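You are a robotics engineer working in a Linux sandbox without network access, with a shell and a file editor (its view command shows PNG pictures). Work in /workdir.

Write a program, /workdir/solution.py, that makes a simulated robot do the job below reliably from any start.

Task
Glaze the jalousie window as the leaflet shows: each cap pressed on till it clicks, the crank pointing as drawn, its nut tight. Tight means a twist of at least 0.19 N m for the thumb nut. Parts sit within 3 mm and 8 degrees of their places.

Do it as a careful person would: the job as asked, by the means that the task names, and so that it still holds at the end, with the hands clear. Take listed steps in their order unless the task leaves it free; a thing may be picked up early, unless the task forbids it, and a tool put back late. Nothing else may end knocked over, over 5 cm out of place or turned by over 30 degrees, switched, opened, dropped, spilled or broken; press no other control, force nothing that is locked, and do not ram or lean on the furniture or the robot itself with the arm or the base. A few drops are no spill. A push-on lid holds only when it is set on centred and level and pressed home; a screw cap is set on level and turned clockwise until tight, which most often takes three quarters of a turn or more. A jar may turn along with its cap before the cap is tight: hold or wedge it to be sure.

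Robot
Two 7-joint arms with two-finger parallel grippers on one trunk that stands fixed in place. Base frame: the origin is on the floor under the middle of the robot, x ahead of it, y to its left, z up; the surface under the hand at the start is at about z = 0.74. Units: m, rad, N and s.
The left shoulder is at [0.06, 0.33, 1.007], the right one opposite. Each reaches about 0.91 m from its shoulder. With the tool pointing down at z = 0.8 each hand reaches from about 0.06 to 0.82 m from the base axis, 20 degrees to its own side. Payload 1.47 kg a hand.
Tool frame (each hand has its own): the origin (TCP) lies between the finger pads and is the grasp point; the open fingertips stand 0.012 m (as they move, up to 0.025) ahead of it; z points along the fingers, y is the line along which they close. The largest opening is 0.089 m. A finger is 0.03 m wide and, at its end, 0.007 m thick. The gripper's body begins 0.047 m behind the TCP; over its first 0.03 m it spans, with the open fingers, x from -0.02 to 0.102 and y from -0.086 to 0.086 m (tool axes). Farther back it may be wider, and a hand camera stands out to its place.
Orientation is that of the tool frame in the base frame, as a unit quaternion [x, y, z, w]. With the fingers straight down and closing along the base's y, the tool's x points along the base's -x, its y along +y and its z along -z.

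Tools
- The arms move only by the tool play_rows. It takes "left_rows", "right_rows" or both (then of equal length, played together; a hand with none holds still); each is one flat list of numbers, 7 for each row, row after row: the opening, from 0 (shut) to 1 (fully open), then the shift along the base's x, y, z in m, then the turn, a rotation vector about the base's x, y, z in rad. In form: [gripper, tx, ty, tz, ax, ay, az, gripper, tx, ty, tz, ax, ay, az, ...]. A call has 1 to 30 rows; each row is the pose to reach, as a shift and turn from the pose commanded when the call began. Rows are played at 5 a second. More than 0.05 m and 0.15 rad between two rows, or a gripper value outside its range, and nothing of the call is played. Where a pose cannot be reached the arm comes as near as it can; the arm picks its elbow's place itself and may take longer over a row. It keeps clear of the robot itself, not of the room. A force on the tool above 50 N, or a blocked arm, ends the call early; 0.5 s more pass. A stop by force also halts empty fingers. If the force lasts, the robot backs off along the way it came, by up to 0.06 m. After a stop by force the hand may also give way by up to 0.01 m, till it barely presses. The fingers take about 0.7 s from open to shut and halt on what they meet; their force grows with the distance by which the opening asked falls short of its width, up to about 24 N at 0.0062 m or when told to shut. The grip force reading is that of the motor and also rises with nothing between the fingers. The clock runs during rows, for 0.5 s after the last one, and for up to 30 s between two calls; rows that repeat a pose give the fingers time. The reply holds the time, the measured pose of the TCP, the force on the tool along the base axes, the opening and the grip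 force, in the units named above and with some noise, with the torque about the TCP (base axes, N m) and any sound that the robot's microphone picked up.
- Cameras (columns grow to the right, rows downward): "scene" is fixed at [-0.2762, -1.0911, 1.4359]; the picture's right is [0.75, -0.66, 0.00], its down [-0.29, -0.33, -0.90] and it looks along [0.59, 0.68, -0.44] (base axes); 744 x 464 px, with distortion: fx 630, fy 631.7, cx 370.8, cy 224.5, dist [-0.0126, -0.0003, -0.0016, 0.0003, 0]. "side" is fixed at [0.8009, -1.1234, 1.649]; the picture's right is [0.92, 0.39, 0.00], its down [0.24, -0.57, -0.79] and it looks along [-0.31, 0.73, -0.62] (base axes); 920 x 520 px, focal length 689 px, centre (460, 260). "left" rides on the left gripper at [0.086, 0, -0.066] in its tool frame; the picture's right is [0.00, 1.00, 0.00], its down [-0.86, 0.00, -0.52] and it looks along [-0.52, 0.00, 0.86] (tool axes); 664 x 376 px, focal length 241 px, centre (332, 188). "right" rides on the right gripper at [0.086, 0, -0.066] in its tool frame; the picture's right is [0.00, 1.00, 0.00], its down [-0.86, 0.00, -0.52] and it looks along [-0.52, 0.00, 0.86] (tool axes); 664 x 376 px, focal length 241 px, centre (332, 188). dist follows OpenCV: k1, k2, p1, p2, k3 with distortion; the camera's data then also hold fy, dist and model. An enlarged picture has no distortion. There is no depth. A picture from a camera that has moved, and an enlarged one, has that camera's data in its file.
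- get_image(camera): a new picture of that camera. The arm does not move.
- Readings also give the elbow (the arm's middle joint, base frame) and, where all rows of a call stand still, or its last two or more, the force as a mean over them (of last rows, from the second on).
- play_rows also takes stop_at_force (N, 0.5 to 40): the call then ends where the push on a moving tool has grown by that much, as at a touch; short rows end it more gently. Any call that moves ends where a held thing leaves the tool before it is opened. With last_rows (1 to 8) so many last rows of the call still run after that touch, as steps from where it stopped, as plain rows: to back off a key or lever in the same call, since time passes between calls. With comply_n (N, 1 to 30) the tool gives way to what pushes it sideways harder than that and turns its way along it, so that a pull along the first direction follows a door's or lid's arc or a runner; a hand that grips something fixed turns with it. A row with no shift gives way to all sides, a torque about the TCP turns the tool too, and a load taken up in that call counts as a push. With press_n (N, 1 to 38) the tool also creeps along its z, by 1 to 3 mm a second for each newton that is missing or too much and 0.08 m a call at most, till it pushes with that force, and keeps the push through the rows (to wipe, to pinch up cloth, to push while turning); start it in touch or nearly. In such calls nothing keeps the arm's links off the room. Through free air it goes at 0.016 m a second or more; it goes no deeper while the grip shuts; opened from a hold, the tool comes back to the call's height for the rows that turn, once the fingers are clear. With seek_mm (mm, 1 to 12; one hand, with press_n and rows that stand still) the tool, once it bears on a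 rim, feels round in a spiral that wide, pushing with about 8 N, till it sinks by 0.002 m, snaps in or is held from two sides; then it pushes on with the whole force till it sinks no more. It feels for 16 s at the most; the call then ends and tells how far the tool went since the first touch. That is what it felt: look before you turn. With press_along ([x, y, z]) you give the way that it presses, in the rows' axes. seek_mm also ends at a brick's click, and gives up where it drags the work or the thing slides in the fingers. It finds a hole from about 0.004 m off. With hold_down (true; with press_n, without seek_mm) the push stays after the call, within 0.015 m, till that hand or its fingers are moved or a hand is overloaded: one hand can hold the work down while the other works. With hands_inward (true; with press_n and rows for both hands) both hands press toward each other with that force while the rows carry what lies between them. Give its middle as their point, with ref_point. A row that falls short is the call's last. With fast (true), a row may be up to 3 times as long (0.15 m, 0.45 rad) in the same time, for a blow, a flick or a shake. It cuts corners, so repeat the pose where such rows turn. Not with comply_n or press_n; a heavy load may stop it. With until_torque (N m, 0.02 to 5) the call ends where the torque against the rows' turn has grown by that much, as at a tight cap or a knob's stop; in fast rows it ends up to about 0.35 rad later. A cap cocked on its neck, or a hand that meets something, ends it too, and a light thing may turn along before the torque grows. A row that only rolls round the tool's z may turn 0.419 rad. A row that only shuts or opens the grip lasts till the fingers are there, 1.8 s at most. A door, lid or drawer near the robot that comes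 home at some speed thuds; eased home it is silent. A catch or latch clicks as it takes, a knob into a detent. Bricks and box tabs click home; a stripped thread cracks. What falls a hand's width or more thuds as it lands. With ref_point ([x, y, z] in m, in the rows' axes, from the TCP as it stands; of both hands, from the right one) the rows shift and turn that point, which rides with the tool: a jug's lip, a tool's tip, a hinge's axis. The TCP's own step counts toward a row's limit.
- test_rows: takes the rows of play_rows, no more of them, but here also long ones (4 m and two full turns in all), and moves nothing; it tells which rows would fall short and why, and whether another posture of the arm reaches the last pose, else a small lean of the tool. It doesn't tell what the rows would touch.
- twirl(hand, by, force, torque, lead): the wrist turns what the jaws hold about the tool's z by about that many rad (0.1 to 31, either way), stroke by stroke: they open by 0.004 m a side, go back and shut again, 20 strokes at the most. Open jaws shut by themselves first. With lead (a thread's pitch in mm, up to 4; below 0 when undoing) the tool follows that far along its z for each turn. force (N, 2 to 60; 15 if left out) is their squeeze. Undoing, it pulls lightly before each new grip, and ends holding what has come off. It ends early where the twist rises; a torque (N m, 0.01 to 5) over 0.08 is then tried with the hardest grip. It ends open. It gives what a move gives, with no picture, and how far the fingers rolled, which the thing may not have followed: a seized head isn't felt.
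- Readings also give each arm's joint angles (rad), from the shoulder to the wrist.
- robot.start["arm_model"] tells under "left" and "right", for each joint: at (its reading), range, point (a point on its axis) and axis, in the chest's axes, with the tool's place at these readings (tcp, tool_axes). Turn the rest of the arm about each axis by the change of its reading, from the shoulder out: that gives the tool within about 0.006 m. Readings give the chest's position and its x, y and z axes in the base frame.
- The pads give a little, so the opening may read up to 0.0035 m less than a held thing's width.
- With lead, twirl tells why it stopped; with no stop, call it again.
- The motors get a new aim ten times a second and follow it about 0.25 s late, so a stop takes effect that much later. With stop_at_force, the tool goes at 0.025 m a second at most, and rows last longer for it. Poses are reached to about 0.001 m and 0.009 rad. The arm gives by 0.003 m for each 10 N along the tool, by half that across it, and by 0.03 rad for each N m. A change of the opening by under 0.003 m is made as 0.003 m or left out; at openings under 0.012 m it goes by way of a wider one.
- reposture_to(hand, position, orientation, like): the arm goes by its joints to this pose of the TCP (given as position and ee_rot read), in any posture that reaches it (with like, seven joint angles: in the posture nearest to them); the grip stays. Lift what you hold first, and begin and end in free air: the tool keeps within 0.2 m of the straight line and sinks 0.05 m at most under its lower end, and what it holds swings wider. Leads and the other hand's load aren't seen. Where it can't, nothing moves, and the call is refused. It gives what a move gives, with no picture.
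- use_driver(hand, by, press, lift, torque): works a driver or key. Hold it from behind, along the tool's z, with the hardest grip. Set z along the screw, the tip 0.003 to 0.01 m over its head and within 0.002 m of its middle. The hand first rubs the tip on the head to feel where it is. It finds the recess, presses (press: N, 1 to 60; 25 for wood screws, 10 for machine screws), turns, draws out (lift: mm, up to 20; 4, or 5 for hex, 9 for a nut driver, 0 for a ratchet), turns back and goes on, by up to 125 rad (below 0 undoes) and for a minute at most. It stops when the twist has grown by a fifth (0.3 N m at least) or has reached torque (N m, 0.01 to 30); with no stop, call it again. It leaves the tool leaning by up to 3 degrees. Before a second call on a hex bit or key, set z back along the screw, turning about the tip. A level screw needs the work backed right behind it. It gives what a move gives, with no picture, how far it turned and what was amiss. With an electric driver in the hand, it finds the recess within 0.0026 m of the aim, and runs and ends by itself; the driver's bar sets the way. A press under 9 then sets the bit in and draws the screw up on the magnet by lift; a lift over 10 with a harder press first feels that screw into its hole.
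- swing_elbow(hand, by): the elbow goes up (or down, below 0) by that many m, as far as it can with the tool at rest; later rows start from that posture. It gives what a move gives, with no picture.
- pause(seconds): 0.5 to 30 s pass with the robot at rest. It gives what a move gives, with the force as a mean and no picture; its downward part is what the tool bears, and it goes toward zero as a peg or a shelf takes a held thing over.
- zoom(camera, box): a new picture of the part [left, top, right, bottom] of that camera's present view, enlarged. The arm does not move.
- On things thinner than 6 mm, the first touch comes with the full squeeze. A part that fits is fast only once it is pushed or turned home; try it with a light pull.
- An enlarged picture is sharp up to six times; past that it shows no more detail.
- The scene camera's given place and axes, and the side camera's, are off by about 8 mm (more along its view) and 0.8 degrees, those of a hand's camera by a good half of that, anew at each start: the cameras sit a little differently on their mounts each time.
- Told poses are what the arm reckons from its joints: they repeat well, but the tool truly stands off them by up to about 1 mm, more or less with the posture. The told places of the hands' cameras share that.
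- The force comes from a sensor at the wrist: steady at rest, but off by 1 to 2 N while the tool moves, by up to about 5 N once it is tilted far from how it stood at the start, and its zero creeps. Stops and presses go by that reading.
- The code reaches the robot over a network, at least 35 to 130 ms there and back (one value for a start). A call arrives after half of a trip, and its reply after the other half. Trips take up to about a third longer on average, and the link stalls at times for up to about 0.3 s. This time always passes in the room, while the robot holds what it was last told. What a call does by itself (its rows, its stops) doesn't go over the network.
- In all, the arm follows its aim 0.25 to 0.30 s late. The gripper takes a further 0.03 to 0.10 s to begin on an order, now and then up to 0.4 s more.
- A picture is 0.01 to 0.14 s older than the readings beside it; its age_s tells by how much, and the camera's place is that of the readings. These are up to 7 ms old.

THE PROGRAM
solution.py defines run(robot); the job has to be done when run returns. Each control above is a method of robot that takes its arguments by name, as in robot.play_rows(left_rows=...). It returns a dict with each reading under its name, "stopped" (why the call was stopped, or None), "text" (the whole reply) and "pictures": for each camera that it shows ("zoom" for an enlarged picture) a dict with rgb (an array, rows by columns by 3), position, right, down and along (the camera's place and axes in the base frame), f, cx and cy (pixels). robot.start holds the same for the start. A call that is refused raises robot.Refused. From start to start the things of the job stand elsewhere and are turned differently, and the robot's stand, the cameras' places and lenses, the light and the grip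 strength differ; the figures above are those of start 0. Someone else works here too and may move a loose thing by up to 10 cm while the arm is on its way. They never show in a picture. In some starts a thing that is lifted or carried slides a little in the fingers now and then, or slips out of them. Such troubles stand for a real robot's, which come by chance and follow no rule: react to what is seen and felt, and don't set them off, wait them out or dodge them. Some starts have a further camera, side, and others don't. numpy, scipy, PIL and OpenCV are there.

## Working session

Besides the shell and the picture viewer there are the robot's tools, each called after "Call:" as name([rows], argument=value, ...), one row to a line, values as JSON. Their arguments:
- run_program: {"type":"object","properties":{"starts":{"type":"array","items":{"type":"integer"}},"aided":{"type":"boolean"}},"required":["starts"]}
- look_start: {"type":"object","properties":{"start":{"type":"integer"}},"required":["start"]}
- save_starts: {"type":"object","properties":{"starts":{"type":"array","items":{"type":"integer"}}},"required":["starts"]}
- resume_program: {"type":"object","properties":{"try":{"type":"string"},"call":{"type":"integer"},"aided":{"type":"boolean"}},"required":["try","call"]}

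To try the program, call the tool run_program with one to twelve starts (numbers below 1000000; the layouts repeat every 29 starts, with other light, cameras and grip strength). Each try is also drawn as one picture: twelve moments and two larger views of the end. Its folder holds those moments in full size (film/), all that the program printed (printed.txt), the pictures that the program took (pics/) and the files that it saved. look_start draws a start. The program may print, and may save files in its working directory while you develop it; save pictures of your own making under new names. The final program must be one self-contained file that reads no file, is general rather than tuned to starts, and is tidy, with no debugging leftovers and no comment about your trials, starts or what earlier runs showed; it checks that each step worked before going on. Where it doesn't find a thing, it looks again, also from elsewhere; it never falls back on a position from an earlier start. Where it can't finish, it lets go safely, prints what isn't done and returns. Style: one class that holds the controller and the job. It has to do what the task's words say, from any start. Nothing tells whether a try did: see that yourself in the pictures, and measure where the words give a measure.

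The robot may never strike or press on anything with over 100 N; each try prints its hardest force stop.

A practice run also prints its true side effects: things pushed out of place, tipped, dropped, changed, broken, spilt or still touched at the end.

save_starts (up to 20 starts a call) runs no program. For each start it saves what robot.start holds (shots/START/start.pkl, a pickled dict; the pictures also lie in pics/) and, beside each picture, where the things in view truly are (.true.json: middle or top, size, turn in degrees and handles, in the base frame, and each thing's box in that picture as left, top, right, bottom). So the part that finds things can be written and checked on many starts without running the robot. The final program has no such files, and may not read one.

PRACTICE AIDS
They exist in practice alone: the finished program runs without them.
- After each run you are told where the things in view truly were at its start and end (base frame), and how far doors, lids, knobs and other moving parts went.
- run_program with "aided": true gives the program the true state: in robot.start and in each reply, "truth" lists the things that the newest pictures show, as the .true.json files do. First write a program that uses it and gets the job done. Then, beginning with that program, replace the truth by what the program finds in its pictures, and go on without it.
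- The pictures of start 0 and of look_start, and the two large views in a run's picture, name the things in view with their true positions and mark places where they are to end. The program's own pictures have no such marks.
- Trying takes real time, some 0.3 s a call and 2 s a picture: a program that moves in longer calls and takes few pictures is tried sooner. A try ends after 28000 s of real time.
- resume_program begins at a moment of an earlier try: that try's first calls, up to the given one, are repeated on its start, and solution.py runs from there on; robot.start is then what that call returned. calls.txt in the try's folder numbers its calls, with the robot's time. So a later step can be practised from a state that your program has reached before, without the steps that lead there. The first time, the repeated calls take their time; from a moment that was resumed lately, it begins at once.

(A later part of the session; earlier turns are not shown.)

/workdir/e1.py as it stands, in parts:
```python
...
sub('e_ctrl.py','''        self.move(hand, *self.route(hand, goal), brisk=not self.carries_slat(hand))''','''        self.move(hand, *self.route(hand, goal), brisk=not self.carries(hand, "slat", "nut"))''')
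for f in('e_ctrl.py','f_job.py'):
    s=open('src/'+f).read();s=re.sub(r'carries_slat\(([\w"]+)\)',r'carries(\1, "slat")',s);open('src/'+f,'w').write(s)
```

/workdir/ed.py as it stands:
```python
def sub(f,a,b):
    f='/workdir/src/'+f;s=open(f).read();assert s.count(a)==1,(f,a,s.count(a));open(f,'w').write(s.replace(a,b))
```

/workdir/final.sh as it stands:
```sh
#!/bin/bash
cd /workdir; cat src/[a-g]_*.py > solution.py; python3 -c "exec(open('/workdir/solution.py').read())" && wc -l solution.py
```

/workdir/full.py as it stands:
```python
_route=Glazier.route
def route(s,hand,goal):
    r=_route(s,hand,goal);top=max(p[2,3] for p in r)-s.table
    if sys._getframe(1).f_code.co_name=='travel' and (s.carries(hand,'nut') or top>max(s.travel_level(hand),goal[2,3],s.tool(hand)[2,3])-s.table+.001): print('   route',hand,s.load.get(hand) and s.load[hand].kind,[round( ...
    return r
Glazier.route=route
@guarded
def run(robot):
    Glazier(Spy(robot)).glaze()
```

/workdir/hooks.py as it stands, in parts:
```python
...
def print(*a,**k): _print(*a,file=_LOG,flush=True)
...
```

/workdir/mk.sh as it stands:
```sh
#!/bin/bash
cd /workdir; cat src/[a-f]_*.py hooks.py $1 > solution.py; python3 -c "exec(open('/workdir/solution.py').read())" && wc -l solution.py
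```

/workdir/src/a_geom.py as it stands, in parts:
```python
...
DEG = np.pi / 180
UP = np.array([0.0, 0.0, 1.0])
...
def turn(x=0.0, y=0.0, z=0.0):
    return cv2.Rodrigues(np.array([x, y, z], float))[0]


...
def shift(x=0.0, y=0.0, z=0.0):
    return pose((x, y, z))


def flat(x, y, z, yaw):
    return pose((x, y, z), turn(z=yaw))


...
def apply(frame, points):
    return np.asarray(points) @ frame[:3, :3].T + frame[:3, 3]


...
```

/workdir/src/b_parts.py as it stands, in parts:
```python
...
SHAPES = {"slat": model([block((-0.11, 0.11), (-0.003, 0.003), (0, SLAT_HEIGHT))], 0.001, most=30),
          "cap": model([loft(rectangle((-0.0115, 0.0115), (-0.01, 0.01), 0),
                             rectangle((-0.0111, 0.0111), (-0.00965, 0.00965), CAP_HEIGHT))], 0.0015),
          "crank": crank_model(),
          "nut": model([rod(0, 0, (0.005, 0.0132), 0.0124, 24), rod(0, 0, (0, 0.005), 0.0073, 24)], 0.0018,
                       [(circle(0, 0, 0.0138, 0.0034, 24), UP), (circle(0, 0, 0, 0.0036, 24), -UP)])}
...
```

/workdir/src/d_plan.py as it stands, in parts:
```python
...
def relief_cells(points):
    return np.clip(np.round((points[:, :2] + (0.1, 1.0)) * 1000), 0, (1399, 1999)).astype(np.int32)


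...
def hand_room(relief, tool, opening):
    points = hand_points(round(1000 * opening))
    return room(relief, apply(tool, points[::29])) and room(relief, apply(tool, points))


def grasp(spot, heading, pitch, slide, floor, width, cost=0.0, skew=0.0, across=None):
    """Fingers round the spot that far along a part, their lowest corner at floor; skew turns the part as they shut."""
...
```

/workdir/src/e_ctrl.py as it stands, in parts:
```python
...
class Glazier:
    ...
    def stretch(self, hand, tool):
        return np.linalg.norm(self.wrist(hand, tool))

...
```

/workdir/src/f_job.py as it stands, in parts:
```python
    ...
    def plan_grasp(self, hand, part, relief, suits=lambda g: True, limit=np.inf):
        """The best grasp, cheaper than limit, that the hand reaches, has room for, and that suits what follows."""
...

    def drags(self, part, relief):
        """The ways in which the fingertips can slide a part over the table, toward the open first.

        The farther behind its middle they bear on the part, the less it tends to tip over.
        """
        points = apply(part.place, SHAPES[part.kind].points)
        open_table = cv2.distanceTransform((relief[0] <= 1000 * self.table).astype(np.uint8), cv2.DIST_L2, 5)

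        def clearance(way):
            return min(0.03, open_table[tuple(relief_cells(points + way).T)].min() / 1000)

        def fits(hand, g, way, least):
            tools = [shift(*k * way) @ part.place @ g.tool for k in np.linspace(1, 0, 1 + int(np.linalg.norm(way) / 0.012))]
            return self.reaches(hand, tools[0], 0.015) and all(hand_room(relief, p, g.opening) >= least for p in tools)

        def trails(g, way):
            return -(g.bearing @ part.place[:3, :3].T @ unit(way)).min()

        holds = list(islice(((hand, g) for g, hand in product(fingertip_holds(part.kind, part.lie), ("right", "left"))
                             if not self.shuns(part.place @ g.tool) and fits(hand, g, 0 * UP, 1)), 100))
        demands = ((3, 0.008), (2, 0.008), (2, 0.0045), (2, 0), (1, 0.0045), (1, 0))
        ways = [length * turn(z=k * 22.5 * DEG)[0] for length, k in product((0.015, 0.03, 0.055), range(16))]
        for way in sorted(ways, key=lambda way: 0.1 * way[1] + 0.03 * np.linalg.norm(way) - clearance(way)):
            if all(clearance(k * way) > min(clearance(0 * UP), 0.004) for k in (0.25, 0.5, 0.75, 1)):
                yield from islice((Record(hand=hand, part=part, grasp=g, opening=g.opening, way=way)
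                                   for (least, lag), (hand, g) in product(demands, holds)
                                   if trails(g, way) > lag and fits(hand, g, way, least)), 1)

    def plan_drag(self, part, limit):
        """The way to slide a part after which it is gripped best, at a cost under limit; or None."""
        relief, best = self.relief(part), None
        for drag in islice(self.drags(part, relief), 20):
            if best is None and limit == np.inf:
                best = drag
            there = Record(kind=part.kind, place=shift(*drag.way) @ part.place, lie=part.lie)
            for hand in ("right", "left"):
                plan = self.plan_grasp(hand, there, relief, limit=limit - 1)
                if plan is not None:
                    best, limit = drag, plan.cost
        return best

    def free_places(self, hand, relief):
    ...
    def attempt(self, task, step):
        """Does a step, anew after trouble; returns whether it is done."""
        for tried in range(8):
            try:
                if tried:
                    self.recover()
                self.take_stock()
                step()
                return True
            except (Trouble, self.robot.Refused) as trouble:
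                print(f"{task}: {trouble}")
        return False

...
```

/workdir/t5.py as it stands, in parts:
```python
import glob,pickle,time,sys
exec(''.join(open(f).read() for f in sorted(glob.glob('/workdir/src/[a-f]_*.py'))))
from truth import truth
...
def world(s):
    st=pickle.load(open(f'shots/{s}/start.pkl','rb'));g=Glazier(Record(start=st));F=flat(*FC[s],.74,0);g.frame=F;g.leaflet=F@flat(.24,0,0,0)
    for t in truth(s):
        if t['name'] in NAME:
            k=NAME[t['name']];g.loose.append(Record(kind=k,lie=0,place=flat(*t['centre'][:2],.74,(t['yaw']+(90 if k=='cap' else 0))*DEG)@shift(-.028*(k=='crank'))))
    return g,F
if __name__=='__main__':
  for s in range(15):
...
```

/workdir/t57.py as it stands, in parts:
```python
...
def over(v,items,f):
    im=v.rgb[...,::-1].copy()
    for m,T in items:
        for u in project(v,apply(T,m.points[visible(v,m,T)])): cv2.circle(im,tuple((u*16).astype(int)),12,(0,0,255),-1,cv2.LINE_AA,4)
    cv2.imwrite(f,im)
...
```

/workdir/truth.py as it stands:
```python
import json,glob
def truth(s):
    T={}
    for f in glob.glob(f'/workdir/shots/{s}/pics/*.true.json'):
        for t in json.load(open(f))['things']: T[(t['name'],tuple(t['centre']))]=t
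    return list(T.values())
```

```bash
cd /workdir && python3 - <<'E'
from ed import sub
sub('f_job.py', '''    def drags(self, part, relief):
        """The ways in which the fingertips can slide a part over the table, toward the open first.

        The farther behind its middle they bear on the part, the less it tends to tip over.
        """
        points = apply(part.place, SHAPES[part.kind].points)
        open_table = cv2.distanceTransform((relief[0] <= 1000 * self.table).astype(np.uint8), cv2.DIST_L2, 5)

        def clearance(way):
            return min(0.03, open_table[tuple(relief_cells(points + way).T)].min() / 1000)

        def fits''', '''    def open_ways(self, part, relief):
        """The short ways along which a part can slide over the table, toward the open first."""
        points = apply(part.place, SHAPES[part.kind].points)
        open_table = cv2.distanceTransform((relief[0] <= 1000 * self.table).astype(np.uint8), cv2.DIST_L2, 5)

        def clearance(way):
            return min(0.03, open_table[tuple(relief_cells(points + way).T)].min() / 1000)

        ways = [length * turn(z=k * 22.5 * DEG)[0] for length, k in product((0.015, 0.03, 0.055), range(16))]
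        return sorted((way for way in ways if all(clearance(k * way) > min(clearance(0 * UP), 0.004) for k in (0.25, 0.5, 0.75, 1))),
                      key=lambda way: 0.1 * way[1] + 0.03 * np.linalg.norm(way) - clearance(way))

    def drags(self, part, relief, ways):
        """How the fingertips can slide a part, for each of the ways that allows it.

        The farther behind its middle they bear on the part, the less it tends to tip over.
        """
        def fits''')
sub('f_job.py', '''        ways = [length * turn(z=k * 22.5 * DEG)[0] for length, k in product((0.015, 0.03, 0.055), range(16))]
        for way in sorted(ways, key=lambda way: 0.1 * way[1] + 0.03 * np.linalg.norm(way) - clearance(way)):
            if all(clearance(k * way) > min(clearance(0 * UP), 0.004) for k in (0.25, 0.5, 0.75, 1)):
                yield from islice((Record(hand=hand, part=part, grasp=g, opening=g.opening, way=way)
                                   for (least, lag), (hand, g) in product(demands, holds)
                                   if trails(g, way) > lag and fits(hand, g, way, least)), 1)

    def plan_drag(self, part, limit):
        """The way to slide a part after which it is gripped best, at a cost under limit; or None."""
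        relief, best = self.relief(part), None
        for drag in islice(self.drags(part, relief), 20):
            if best is None and limit == np.inf:
                best = drag
            there = Record(kind=part.kind, place=shift(*drag.way) @ part.place, lie=part.lie)
            for hand in ("right", "left"):
                plan = self.plan_grasp(hand, there, relief, limit=limit - 1)
                if plan is not None:
                    best, limit = drag, plan.cost
        return best
''', '''        for way in ways:
            yield from islice((Record(hand=hand, part=part, grasp=g, opening=g.opening, way=way)
                               for (least, lag), (hand, g) in product(demands, holds)
                               if trails(g, way) > lag and fits(hand, g, way, least)), 1)

    def plan_drag(self, part, limit):
        """The way to slide a part after which it is gripped best, at a cost under limit; or None.

        A part that no single slide brings into a grasp is slid toward the nearest place that does.
        """
        relief, best = self.relief(part), None
        ways = self.open_ways(part, relief)
        drags = list(islice(self.drags(part, relief, ways), 20))

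        def grasp_after(way, limit):
            there = Record(kind=part.kind, place=shift(*way) @ part.place, lie=part.lie)
            return self.plan_grasp("right", there, relief, limit=limit) or self.plan_grasp("left", there, relief, limit=limit)

        for drag in drags:
            plan = grasp_after(drag.way, limit - 1)
            if plan is not None:
                best, limit = drag, plan.cost
        if limit < np.inf or not drags:
            return best
        goals = [1.3 * way for way in ways if grasp_after(1.3 * way, 8)]

        def remaining(way):
            return min((np.linalg.norm(goal - way) for goal in goals), default=0)

        best = min(drags, key=lambda drag: remaining(drag.way))
        return None if self.shunned and remaining(best.way) > remaining(0 * UP) else best
''')
E
export OMP_NUM_THREADS=1 OPENBLAS_NUM_THREADS=1
(timeout 570 python3 t65.py 0 12 > o0.txt &  timeout 570 python3 t65.py 12 24 > o1.txt; wait); cat o0.txt o1.txt
```

```text
0 0.781 -0.157 7 True 1 0  804,-207 take 2.5 3
1 0.762 -0.072 120 True 6 6  T 771,-48 T 771,-61 T T T 773,-62 X 785,-62 811,-71 829,-92 take 3.6 62
2 0.772 -0.152 147 True 2 1  T 789,-191 805,-234 take 0.8 5
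3 0.764 -0.076 120 True 4 1  779,-62 791,-63 795,-64 T 812,-105 take 7.5 28
4 0.789 -0.118 176 True 1 1  T 818,-121 take 2.5 5
5 0.761 -0.074 120 True 5 2  777,-60 T 778,-59 790,-59 T 802,-88 831,-88 take 4.6 41
6 0.778 -0.145 66 True 2 2  788,-144 T T 816,-156 take 2.3 8
7 0.762 -0.073 120 True 3 0  778,-56 787,-64 815,-79 take 8.0 17
8 0.773 -0.042 57 False 4 8  773,-45 T T X T T X T 779,-57 791,-62 806,-68 T 58
9 0.761 -0.073 120 True 4 1  781,-52 T 785,-59 804,-77 818,-83 take 11.9 31
10 0.789 -0.167 149 True 1 0  806,-204 take 3.5 1
11 0.762 -0.072 120 True 5 1  777,-55 780,-56 T 783,-58 790,-84 807,-122 take 13.9 38
12 0.771 -0.049 34 False 1 8  T T T 773,-64 T T T T X 47
13 0.764 -0.076 120 True 4 0  780,-59 782,-59 798,-75 827,-86 take 3.6 24
14 0.786 -0.142 126 True 2 0  813,-142 813,-178 take 1.4 3
15 0.761 -0.074 120 True 3 0  782,-56 806,-66 820,-70 take 4.4 13
16 0.779 -0.131 17 True 2 1  T 809,-142 816,-163 take 4.6 7
17 0.763 -0.073 120 True 3 2  780,-57 T T 797,-62 818,-70 take 6.2 32
18 0.775 -0.085 51 True 2 1  T 801,-94 822,-144 take 1.1 13
19 0.762 -0.072 120 True 6 7  T T T 763,-76 T X T 781,-57 792,-58 818,-71 G 821,-74 830,-84 take 2.3 56
20 0.772 -0.126 22 False 0 8  X X X X X X X X 17
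21 0.762 -0.071 120 True 7 2  781,-53 782,-54 784,-55 T 791,-62 815,-63 G 823,-84 835,-96 take 4.6 46
22 0.774 -0.168 16 True 1 0  798,-219 take 0.5 1
23 0.763 -0.073 120 False 1 8  T T 764,-72 T T T T X T 42
```

```bash
cd /workdir && export OMP_NUM_THREADS=1 OPENBLAS_NUM_THREADS=1; cat > t66.py <<'E'
import sys
src=open('t5.py').read().split("if __name__")[0]
if sys.argv[1]=='old': src=src.replace('/workdir/src/','/workdir/old/src_066/')
exec(src)
g,F=world(15);g.leaflet=F@flat(.261,-.033,0,-2*DEG)
for x,y in ((.785,-.05),(.783,-.049),(.784,-.033)):
  p=Record(kind='cap',lie=0,place=flat(x,y,.74,121*DEG));g.loose=[p];g.shunned=[];print(sys.argv[1],x,y)
  for k in range(6):
    d=g.plan_drag(p,np.inf)
    if not d: print('  none');break
    T=p.place@d.grasp.tool;g.shunned.append(T)
    print('  ',d.way*1e3,d.opening,T[:3,2],'room',hand_room(g.relief(p),T,d.opening),hand_room(g.relief(p),shift(*d.way)@T,d.opening),'stretch %.3f %.3f'%(g.stretch('right',T),g.stretch('right',shift(*d.way)@T)),flush=True)
E
(python3 t66.py old > o0.txt & python3 t66.py new > o1.txt; wait); cat o0.txt o1.txt
```

```text
old 0.785 -0.05
   [ 10.607 -10.607   0.   ] 0.06 [ 0.28   0.289 -0.915] room 2 3 stretch 0.632 0.639
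   [13.858  5.74   0.   ] 0 [ 0.195  0.352 -0.915] room 1 1 stretch 0.625 0.640
   [  5.74  -13.858   0.   ] 0 [ 0.15   0.27  -0.951] room 1 1 stretch 0.636 0.638
   [  5.74  -13.858   0.   ] 0 [ 0.144  0.425 -0.894] room 1 1 stretch 0.637 0.639
   [  0. -30.   0.] 0.06 [ 0.195  0.352 -0.915] room 3 2 stretch 0.639 0.630
   [  0. -15.   0.] 0 [ 0.195  0.352 -0.915] room 3 1 stretch 0.634 0.630
old 0.783 -0.049
   [ 10.607 -10.607   0.   ] 0.06 [ 0.28   0.289 -0.915] room 1 3 stretch 0.631 0.637
   [  5.74  -13.858   0.   ] 0 [ 0.15   0.27  -0.951] room 1 1 stretch 0.635 0.636
   [  5.74  -13.858   0.   ] 0.06 [ 0.195  0.352 -0.915] room 2 1 stretch 0.637 0.638
   [ 5.74  13.858  0.   ] 0 [ 0.195  0.352 -0.915] room 1 2 stretch 0.627 0.636
   [  0. -15.   0.] 0 [ 0.195  0.352 -0.915] room 2 1 stretch 0.632 0.628
   [-0. 15.  0.] 0 [ 0.195  0.352 -0.915] room 1 2 stretch 0.635 0.639
old 0.784 -0.033
  none
new 0.785 -0.05
   [13.858  5.74   0.   ] 0 [ 0.195  0.352 -0.915] room 1 1 stretch 0.625 0.640
   [ 10.607 -10.607   0.   ] 0.06 [ 0.28   0.289 -0.915] room 2 3 stretch 0.632 0.639
   [  5.74  -13.858   0.   ] 0 [ 0.15   0.27  -0.951] room 1 1 stretch 0.636 0.638
   [  5.74  -13.858   0.   ] 0 [ 0.144  0.425 -0.894] room 1 1 stretch 0.637 0.639
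   [  0. -15.   0.] 0 [ 0.195  0.352 -0.915] room 3 1 stretch 0.634 0.630
   [  0. -15.   0.] 0.06 [ 0.195  0.352 -0.915] room 3 1 stretch 0.639 0.634
new 0.783 -0.049
   [ 10.607 -10.607   0.   ] 0.06 [ 0.28   0.289 -0.915] room 1 3 stretch 0.631 0.637
   [  5.74  -13.858   0.   ] 0 [ 0.15   0.27  -0.951] room 1 1 stretch 0.635 0.636
   [  5.74  -13.858   0.   ] 0.06 [ 0.195  0.352 -0.915] room 2 1 stretch 0.637 0.638
   [ 5.74  13.858  0.   ] 0 [ 0.195  0.352 -0.915] room 1 2 stretch 0.627 0.636
   [  0. -15.   0.] 0 [ 0.195  0.352 -0.915] room 2 1 stretch 0.632 0.628
  none
new 0.784 -0.033
  none
```

```bash
cd /workdir && python3 - <<'E'
from ed import sub
sub('f_job.py', '''        return sorted((way for way in ways if all(clearance(k * way) > min(clearance(0 * UP), 0.004) for k in (0.25, 0.5, 0.75, 1))),
                      key=lambda way: 0.1 * way[1] + 0.03 * np.linalg.norm(way) - clearance(way))
''','''        ways.sort(key=lambda way: 0.1 * way[1] + 0.03 * np.linalg.norm(way) - clearance(way))
        return [way for way in ways if all(clearance(k * way) > min(clearance(0 * UP), 0.004) for k in (0.25, 0.5, 0.75, 1))]
''')
sub('f_job.py','for tried in range(8):','for tried in range(12):')
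E
export OMP_NUM_THREADS=1 OPENBLAS_NUM_THREADS=1; ./final.sh; awk 'length>130' solution.py;  timeout 500 python3 smoke.py 15 2>&1 | tail -4; ./mk.sh full.py; cat sm
```

```text
1884 solution.py
  drag cap
  set down cap right [-0.135 -0.3  ]
The window is glazed.
15 calls 279
1970 solution.py
#!/bin/bash
# summary of all logs of a run
for d in /workdir/runs/$1_*; do echo "### $(basename $d)  $(grep '^==' $d/log.txt | tail -1)"; grep -E '^[A-Za-z]|left the tool|thud|crack|50 N|^  twist' $d/log.txt | sed -e 's/; the commanded pose is now the measured one//' -e 's/  */ /g' | cut -c1-${W:-170}; done
```

Call:
run_program(starts=[189,218,247,276,305,334])

```text
start 189: the program ran to its end; ended at 901 s after 577 calls; force stops 0; side effects: none; picture: runs/068_start189/film.png
truly, at the start (base frame, m): green slat middle [0.704, 0.32, 0.798], turned -83.0 degrees; green slat middle [0.713, 0.241, 0.798], turned -83.0 degrees; frosted slat middle [0.699, 0.36, 0.798], turned -83.0 degrees; frosted slat middle [0.709, 0.281, 0.798], turned -83.0 degrees; window crank middle [0.635, -0.478, 0.757], turned -99.0 degrees; clip cap middle [0.692, -0.113, 0.748], turned 4.0 degrees; clip cap middle [0.651, -0.154, 0.748], turned 152.0 degrees; clip cap middle [0.762, -0.073, 0.748], turned -150.0 degrees; clip cap middle [0.693, -0.468, 0.748], turned -58.0 degrees; clip cap middle [0.577, -0.098, 0.748], turned 75.0 degrees; clip cap middle [0.764, -0.198, 0.748], turned 54.0 degrees; clip cap middle [0.67, -0.592, 0.748], turned -129.0 degrees; clip cap middle [0.745, -0.411, 0.748], turned -176.0 degrees; thumb nut middle [0.627, -0.374, 0.747], turned 32.0 degrees
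truly, at the end (base frame, m): green slat middle [0.615, 0.022, 0.804], turned -90.0 degrees; green slat middle [0.615, 0.11, 0.804], turned -90.0 degrees; frosted slat middle [0.616, -0.157, 0.804], turned -90.0 degrees; frosted slat middle [0.616, -0.068, 0.804], turned -90.0 degrees; window crank middle [0.535, -0.25, 0.813], turned -30.0 degrees; clip cap middle [0.509, -0.157, 0.863], turned -90.0 degrees; clip cap middle [0.721, -0.157, 0.863], turned 90.0 degrees; clip cap middle [0.509, -0.068, 0.863], turned -90.0 degrees; clip cap middle [0.721, 0.11, 0.863], turned -91.0 degrees; clip cap middle [0.509, 0.11, 0.863], turned -90.0 degrees; clip cap middle [0.509, 0.021, 0.863], turned -90.0 degrees; clip cap middle [0.721, -0.068, 0.863], turned -90.0 degrees; clip cap middle [0.721, 0.021, 0.863], turned -90.0 degrees; thumb nut middle [0.51, -0.235, 0.815], turned 35.0 degrees
real 1011

start 218: the program ran to its end; ended at 898 s after 603 calls; force stops 0; side effects: none; picture: runs/068_start218/film.png
truly, at the start (base frame, m): green slat middle [0.704, 0.321, 0.798], turned -83.0 degrees; green slat middle [0.713, 0.241, 0.798], turned -83.0 degrees; frosted slat middle [0.699, 0.36, 0.798], turned -83.0 degrees; frosted slat middle [0.709, 0.281, 0.798], turned -83.0 degrees; window crank middle [0.635, -0.478, 0.757], turned -99.0 degrees; clip cap middle [0.692, -0.112, 0.748], turned 4.0 degrees; clip cap middle [0.651, -0.154, 0.748], turned 152.0 degrees; clip cap middle [0.762, -0.073, 0.748], turned -150.0 degrees; clip cap middle [0.693, -0.467, 0.748], turned -58.0 degrees; clip cap middle [0.577, -0.098, 0.748], turned 75.0 degrees; clip cap middle [0.764, -0.198, 0.748], turned 54.0 degrees; clip cap middle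 [0.67, -0.592, 0.748], turned -129.0 degrees; clip cap middle [0.746, -0.411, 0.748], turned -176.0 degrees; thumb nut middle [0.627, -0.374, 0.747], turned 32.0 degrees
truly, at the end (base frame, m): green slat middle [0.616, 0.021, 0.804], turned -90.0 degrees; green slat middle [0.616, 0.11, 0.804], turned -90.0 degrees; frosted slat middle [0.615, -0.157, 0.804], turned -90.0 degrees; frosted slat middle [0.615, -0.068, 0.804], turned -90.0 degrees; window crank middle [0.535, -0.25, 0.813], turned -31.0 degrees; clip cap middle [0.509, -0.157, 0.863], turned -90.0 degrees; clip cap middle [0.721, -0.068, 0.863], turned 91.0 degrees; clip cap middle [0.509, -0.068, 0.863], turned -91.0 degrees; clip cap middle [0.721, 0.11, 0.863], turned -90.0 degrees; clip cap middle [0.721, -0.157, 0.863], turned -91.0 degrees; clip cap middle [0.509, 0.021, 0.863], turned -91.0 degrees; clip cap middle [0.721, 0.021, 0.863], turned -89.0 degrees; clip cap middle [0.509, 0.11, 0.863], turned -90.0 degrees; thumb nut middle [0.51, -0.235, 0.815], turned 19.0 degrees
real 1068

start 247: the program ran to its end; ended at 1129 s after 717 calls; force stops 0; side effects: none; picture: runs/068_start247/film.png
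truly, at the start (base frame, m): green slat middle [0.704, 0.321, 0.798], turned -83.0 degrees; green slat middle [0.713, 0.241, 0.798], turned -83.0 degrees; frosted slat middle [0.699, 0.36, 0.798], turned -83.0 degrees; frosted slat middle [0.709, 0.281, 0.798], turned -83.0 degrees; window crank middle [0.635, -0.478, 0.757], turned -99.0 degrees; clip cap middle [0.692, -0.112, 0.748], turned 4.0 degrees; clip cap middle [0.651, -0.154, 0.748], turned 152.0 degrees; clip cap middle [0.762, -0.073, 0.748], turned -150.0 degrees; clip cap middle [0.693, -0.467, 0.748], turned -58.0 degrees; clip cap middle [0.577, -0.098, 0.748], turned 75.0 degrees; clip cap middle [0.764, -0.198, 0.748], turned 54.0 degrees; clip cap middle [0.67, -0.592, 0.748], turned -129.0 degrees; clip cap middle [0.746, -0.411, 0.748], turned -176.0 degrees; thumb nut middle [0.627, -0.374, 0.747], turned 32.0 degrees
truly, at the end (base frame, m): green slat middle [0.616, 0.021, 0.804], turned -90.0 degrees; green slat middle [0.616, 0.11, 0.804], turned -90.0 degrees; frosted slat middle [0.616, -0.157, 0.804], turned -90.0 degrees; frosted slat middle [0.614, -0.069, 0.804], turned -90.0 degrees; window crank middle [0.535, -0.25, 0.813], turned -31.0 degrees; clip cap middle [0.509, -0.157, 0.863], turned -90.0 degrees; clip cap middle [0.721, 0.11, 0.863], turned 90.0 degrees; clip cap middle [0.509, -0.068, 0.863], turned 90.0 degrees; clip cap middle [0.721, 0.021, 0.863], turned -89.0 degrees; clip cap middle [0.721, -0.068, 0.863], turned -90.0 degrees; clip cap middle [0.509, 0.021, 0.863], turned -90.0 degrees; clip cap middle [0.509, 0.11, 0.863], turned -90.0 degrees; clip cap middle [0.721, -0.157, 0.863], turned -90.0 degrees; thumb nut middle [0.51, -0.235, 0.815], turned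 5.0 degrees
real 1429

start 276: the program ran to its end; ended at 897 s after 603 calls; force stops 0; side effects: none; picture: runs/068_start276/film.png
truly, at the start (base frame, m): green slat middle [0.704, 0.32, 0.798], turned -83.0 degrees; green slat middle [0.713, 0.241, 0.798], turned -83.0 degrees; frosted slat middle [0.699, 0.36, 0.798], turned -83.0 degrees; frosted slat middle [0.709, 0.281, 0.798], turned -83.0 degrees; window crank middle [0.635, -0.478, 0.757], turned -99.0 degrees; clip cap middle [0.692, -0.113, 0.748], turned 4.0 degrees; clip cap middle [0.651, -0.154, 0.748], turned 152.0 degrees; clip cap middle [0.762, -0.073, 0.748], turned -150.0 degrees; clip cap middle [0.693, -0.468, 0.748], turned -58.0 degrees; clip cap middle [0.577, -0.098, 0.748], turned 75.0 degrees; clip cap middle [0.764, -0.198, 0.748], turned 54.0 degrees; clip cap middle [0.67, -0.592, 0.748], turned -129.0 degrees; clip cap middle [0.745, -0.411, 0.748], turned -176.0 degrees; thumb nut middle [0.627, -0.374, 0.747], turned 32.0 degrees
truly, at the end (base frame, m): green slat middle [0.616, 0.02, 0.804], turned -90.0 degrees; green slat middle [0.616, 0.109, 0.804], turned -90.0 degrees; frosted slat middle [0.616, -0.158, 0.804], turned -90.0 degrees; frosted slat middle [0.615, -0.068, 0.804], turned -90.0 degrees; window crank middle [0.535, -0.25, 0.813], turned -31.0 degrees; clip cap middle [0.509, -0.157, 0.863], turned 90.0 degrees; clip cap middle [0.721, -0.157, 0.863], turned 90.0 degrees; clip cap middle [0.509, -0.068, 0.863], turned -90.0 degrees; clip cap middle [0.721, 0.11, 0.863], turned -90.0 degrees; clip cap middle [0.509, 0.11, 0.863], turned -91.0 degrees; clip cap middle [0.509, 0.021, 0.863], turned -91.0 degrees; clip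 cap middle [0.721, 0.021, 0.863], turned -90.0 degrees; clip cap middle [0.721, -0.068, 0.863], turned -90.0 degrees; thumb nut middle [0.51, -0.235, 0.815], turned 51.0 degrees
real 1037

start 305: the program ran to its end; ended at 998 s after 626 calls; force stops 0; side effects: none; picture: runs/068_start305/film.png
truly, at the start (base frame, m): green slat middle [0.704, 0.321, 0.798], turned -83.0 degrees; green slat middle [0.713, 0.241, 0.798], turned -83.0 degrees; frosted slat middle [0.699, 0.36, 0.798], turned -83.0 degrees; frosted slat middle [0.709, 0.281, 0.798], turned -83.0 degrees; window crank middle [0.635, -0.478, 0.757], turned -99.0 degrees; clip cap middle [0.692, -0.112, 0.748], turned 4.0 degrees; clip cap middle [0.651, -0.154, 0.748], turned 152.0 degrees; clip cap middle [0.693, -0.467, 0.748], turned -58.0 degrees; clip cap middle [0.577, -0.098, 0.748], turned 75.0 degrees; clip cap middle [0.67, -0.592, 0.748], turned -129.0 degrees; clip cap middle [0.746, -0.411, 0.748], turned -176.0 degrees; thumb nut middle [0.627, -0.374, 0.747], turned 32.0 degrees
truly, at the end (base frame, m): green slat middle [0.616, 0.021, 0.804], turned -90.0 degrees; green slat middle [0.615, 0.109, 0.804], turned -90.0 degrees; frosted slat middle [0.615, -0.158, 0.804], turned -90.0 degrees; frosted slat middle [0.616, -0.069, 0.804], turned -90.0 degrees; window crank middle [0.535, -0.25, 0.813], turned -30.0 degrees; clip cap middle [0.509, 0.021, 0.863], turned -90.0 degrees; clip cap middle [0.721, -0.157, 0.863], turned 90.0 degrees; clip cap middle [0.509, -0.157, 0.863], turned -90.0 degrees; clip cap middle [0.721, 0.11, 0.863], turned -90.0 degrees; clip cap middle [0.509, 0.11, 0.863], turned -91.0 degrees; clip cap middle [0.509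, -0.068, 0.863], turned -89.0 degrees; clip cap middle [0.721, 0.021, 0.863], turned -89.0 degrees; clip cap middle [0.721, -0.068, 0.863], turned -90.0 degrees; thumb nut middle [0.51, -0.235, 0.815], turned -3.0 degrees
real 1148

start 334: the program ran to its end; ended at 941 s after 621 calls; force stops 0; side effects: none; picture: runs/068_start334/film.png
truly, at the start (base frame, m): green slat middle [0.704, 0.32, 0.798], turned -83.0 degrees; green slat middle [0.713, 0.241, 0.798], turned -83.0 degrees; frosted slat middle [0.699, 0.36, 0.798], turned -83.0 degrees; frosted slat middle [0.709, 0.281, 0.798], turned -83.0 degrees; window crank middle [0.635, -0.478, 0.757], turned -99.0 degrees; clip cap middle [0.692, -0.113, 0.748], turned 4.0 degrees; clip cap middle [0.651, -0.154, 0.748], turned 152.0 degrees; clip cap middle [0.762, -0.073, 0.748], turned -150.0 degrees; clip cap middle [0.693, -0.468, 0.748], turned -58.0 degrees; clip cap middle [0.577, -0.098, 0.748], turned 75.0 degrees; clip cap middle [0.764, -0.198, 0.748], turned 54.0 degrees; clip cap middle [0.67, -0.592, 0.748], turned -129.0 degrees; clip cap middle [0.745, -0.411, 0.748], turned -176.0 degrees; thumb nut middle [0.627, -0.374, 0.747], turned 32.0 degrees; slat holder middle [0.706, 0.301, 0.76], turned -83.0 degrees
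truly, at the end (base frame, m): green slat middle [0.616, 0.02, 0.804], turned -90.0 degrees; green slat middle [0.615, 0.109, 0.804], turned -90.0 degrees; frosted slat middle [0.615, -0.158, 0.804], turned -90.0 degrees; frosted slat middle [0.615, -0.069, 0.804], turned -90.0 degrees; window crank middle [0.535, -0.25, 0.813], turned -31.0 degrees; clip cap middle [0.509, -0.157, 0.863], turned -91.0 degrees; clip cap middle [0.721, -0.157, 0.863], turned 89.0 degrees; clip cap middle [0.509, -0.068, 0.863], turned -90.0 degrees; clip cap middle [0.721, 0.11, 0.863], turned -90.0 degrees; clip cap middle [0.509, 0.11, 0.863], turned -91.0 degrees; clip cap middle [0.509, 0.021, 0.863], turned -90.0 degrees; clip cap middle [0.721, 0.021, 0.863], turned -90.0 degrees; clip cap middle [0.721, -0.068, 0.863], turned -90.0 degrees; thumb nut middle [0.51, -0.235, 0.815], turned 15.0 degrees
real 1122
```

```bash
cd /workdir && for d in runs/068_*; do echo == $d; sed -n '1,/== clearing/p' $d/log.txt | grep -E "^ drag|^ take|clearing|STOP" | grep -v "lower\|by as much" | tail -n +4 | cut -c1-150; sed -n '/== clearing/,$p' $d/log.txt | grep -E '^[A-Za-z]' | cut -c1-150; done
```

```text
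== runs/068_start189
 drag [113] right cap [ 764.6 -198.6  144.4] [ 38.9 -38.9   0. ] 1.02 lag 6.8 wedge 0.1
 take [126] any cap lie 0 skew 0 floor 4 at [ 801.6 -235.2  147.6] right cost 1.2 pitch 20 slide 4 w 20 open 34 head -32
 drag [143] right cap [762.3 -72.6 120.4] [13.9  5.7  0. ] 1.19 lag 3.7 wedge 0.24
 drag [158] right cap [776.5 -67.4 120.9] [ 21.2 -21.2   0. ] 2.47 lag 1.4 wedge 0.1
 drag [169] right cap [801.6 -81.2 121.9] [ 27.7 -11.5   0. ] 1.54 lag 2.3 wedge 0.19
 take [182] any cap lie 0 skew 0 floor 4 at [829.5 -92.3 122.2] right cost 3.6 pitch 30 slide 8 w 23 open 37 head 32
== clearing_the_frame: call 201 t=347 real=425
The window is glazed.
== runs/068_start218
 drag [112] right cap [ 764.  -198.9  144.2] [ 38.9 -38.9   0. ] 0.35 lag 5.5 wedge -0.14
 take [124] any cap lie 0 skew 0 floor 4 at [ 797.3 -228.7  145.2] right cost 2.8 pitch 20 slide 4 w 23 open 31 head 55
clearing the frame: the right hand does not reach where it should
 take [152] any cap lie 0 skew 22 floor 4 at [ 795.4 -228.5  145. ] right cost 4.6 pitch 20 slide 0 w 20 open 41 head -13
 drag [173] right cap [762.1 -74.4 120.6] [ 10.6 -10.6   0. ] 2.16 lag 0.8 wedge -0.11
 drag [186] right cap [773.1 -77.3 121.7] [ 27.7 -11.5   0. ] 2.16 lag 1.9 wedge 0.24
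 drag [198] right cap [803.9 -83.9 123. ] [ 27.7 -11.5   0. ] 1.56 lag 4.6 wedge 0.31
 take [209] any cap lie 0 skew 0 floor 4 at [831.2 -95.2 122. ] right cost 3.6 pitch 30 slide 8 w 23 open 37 head 32
== clearing_the_frame: call 228 t=384 real=480
The window is glazed.
== runs/068_start247
 drag [112] right cap [ 763.7 -196.4  144.3] [ 38.9 -38.9   0. ] 0.35 lag 5.5 wedge -0.14
 take [123] any cap lie 0 skew 0 floor 4 at [ 800.8 -231.5  145. ] right cost 1.4 pitch 20 slide 0 w 23 open 37 head 55
 drag [143] right cap [761.3 -70.2 120.3] [21.2 21.2  0. ] 2.16 lag 1.8 wedge 0.4
 drag [158] right cap [782.2 -48.8 120.5] [  5.7 -13.9   0. ] 2.47 lag 8.5 wedge -0.25
 drag [170] right cap [789.  -54.4 121.3] [ 10.6 -10.6   0. ] 1.44 lag 8.5 wedge -0.01
clearing the frame: the fingers touched something on the way down to a cap
 drag [209] right cap [787.7 -54.4 121. ] [  5.7 -13.9   0. ] 1.91 lag 6.4 wedge -0.16
 drag [220] right cap [798.  -60.8 123.4] [ 27.7 -11.5   0. ] 1.31 lag 8.0 wedge 0.23
clearing the frame: the fingers touched something on the way down to a cap
 drag [251] right cap [797.4 -60.6 122.6] [ 27.7 -11.5   0. ] 2.02 lag 1.6 wedge 0.23
 drag [264] right cap [805.7 -61.5 125.5] [ 21.2 -21.2   0. ] 1.2 lag 7.4 wedge -0.23
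 take [279] any cap lie 0 skew 0 floor 4 at [827.2 -82.1 128.3] right cost 2.3 pitch 30 slide 4 w 23 open 37 head 38
== clearing_the_frame: call 297 t=528 real=646
slat 1: the slat does not sit in the fingers as it should
near cap 3: the fingers did not shut on the cap
The window is glazed.
== runs/068_start276
 drag [113] right cap [ 765.4 -195.8  144.4] [ 38.9 -38.9   0. ] 1.02 lag 6.8 wedge 0.1
 take [125] any cap lie 0 skew 0 floor 4 at [ 802.1 -229.7  145. ] right cost 1.8 pitch 20 slide 4 w 23 open 37 head 55
 drag [144] right cap [762.8 -69.6 120.6] [13.9  5.7  0. ] 2.16 lag 2.1 wedge 0.37
 drag [159] right cap [775.6 -61.1 121.1] [15.  0.  0.] 2.47 lag 4.4 wedge 0.28
 drag [170] right cap [791.4 -57.8 121.8] [ 21.2 -21.2   0. ] 1.79 lag 2.4 wedge -0.09
 drag [183] right cap [812.6 -78.5 121.9] [13.9 -5.7  0. ] 1.31 lag 6.7 wedge 0.31
 take [194] any cap lie 0 skew 0 floor 4 at [825.3 -83.8 122.2] right cost 3.6 pitch 30 slide 8 w 23 open 37 head 32
== clearing_the_frame: call 211 t=352 real=430
The window is glazed.
== runs/068_start305
 drag [112] right cap [ 764.1 -198.2  144.4] [ 38.9 -38.9   0. ] 0.35 lag 5.5 wedge -0.14
 take [125] any cap lie 0 skew 0 floor 4 at [ 799.1 -231.7  144.8] right cost 1.8 pitch 20 slide 4 w 23 open 37 head 55
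 drag [145] right cap [761.6 -72.5 120.5] [11.5 27.7  0. ] 1.19 lag 1.1 wedge 0.31
 drag [160] right cap [773.6 -46.6 120.4] [15.  0.  0.] 2.02 lag 1.0 wedge 0.2
 drag [172] right cap [781.3 -44.7 121.1] [10.6 10.6  0. ] 1.87 lag 5.1 wedge 0.39
 drag [185] right cap [792.2 -34.  123.1] [13.9 -5.7  0. ] 1.87 lag 6.3 wedge 0.13
 drag [198] right cap [804.3 -37.6 120.9] [15.  0.  0.] 1.54 lag 2.4 wedge 0.4
 drag [211] right cap [818.1 -36.7 121.1] [ 21.  -50.8   0. ] 0.7 lag 4.7 wedge -0.4
 take [224] any cap lie 0 skew 0 floor 4 at [838.7 -83.3 120.9] right cost 1.9 pitch 30 slide 0 w 23 open 37 head 31
== clearing_the_frame: call 243 t=437 real=501
The window is glazed.
== runs/068_start334
 take [105] any cap lie 0 skew 0 floor 4 at [ 689.5 -111.2   94.2] right cost 1.1 pitch 20 slide -4 w 23 open 37 head 4
 take [123] any cap lie 0 skew 0 floor 4 at [573.9 -96.2 -14.3] right cost 1.5 pitch 30 slide 0 w 20 open 34 head 166
 drag [142] right cap [ 761.4 -196.8  144.6] [ 38.9 -38.9   0. ] 1.09 lag 0.2 wedge -0.0
 take [155] any cap lie 0 skew 0 floor 4 at [ 799.9 -233.1  144.7] right cost 1.2 pitch 20 slide 4 w 20 open 34 head -35
 drag [174] right cap [759.9 -72.2 121. ] [15.  0.  0.] 1.5 lag 0.8 wedge 0.21
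 drag [190] right cap [759.8 -71.  120. ] [ 10.6 -10.6   0. ] 2.02 lag 2.8 wedge -0.2
 drag [203] right cap [770.6 -81.  120.8] [ 27.7 -11.5   0. ] 2.47 lag 0.0 wedge 0.24
 drag [215] right cap [802.4 -87.4 119.8] [27.7 11.5  0. ] 1.31 lag 0.7 wedge 0.4
 take [228] any cap lie 0 skew 12 floor 4 at [830.6 -75.9 121.8] right cost 4.0 pitch 30 slide 0 w 23 open 41 head 44
== clearing_the_frame: call 247 t=418 real=514
The window is glazed.
```

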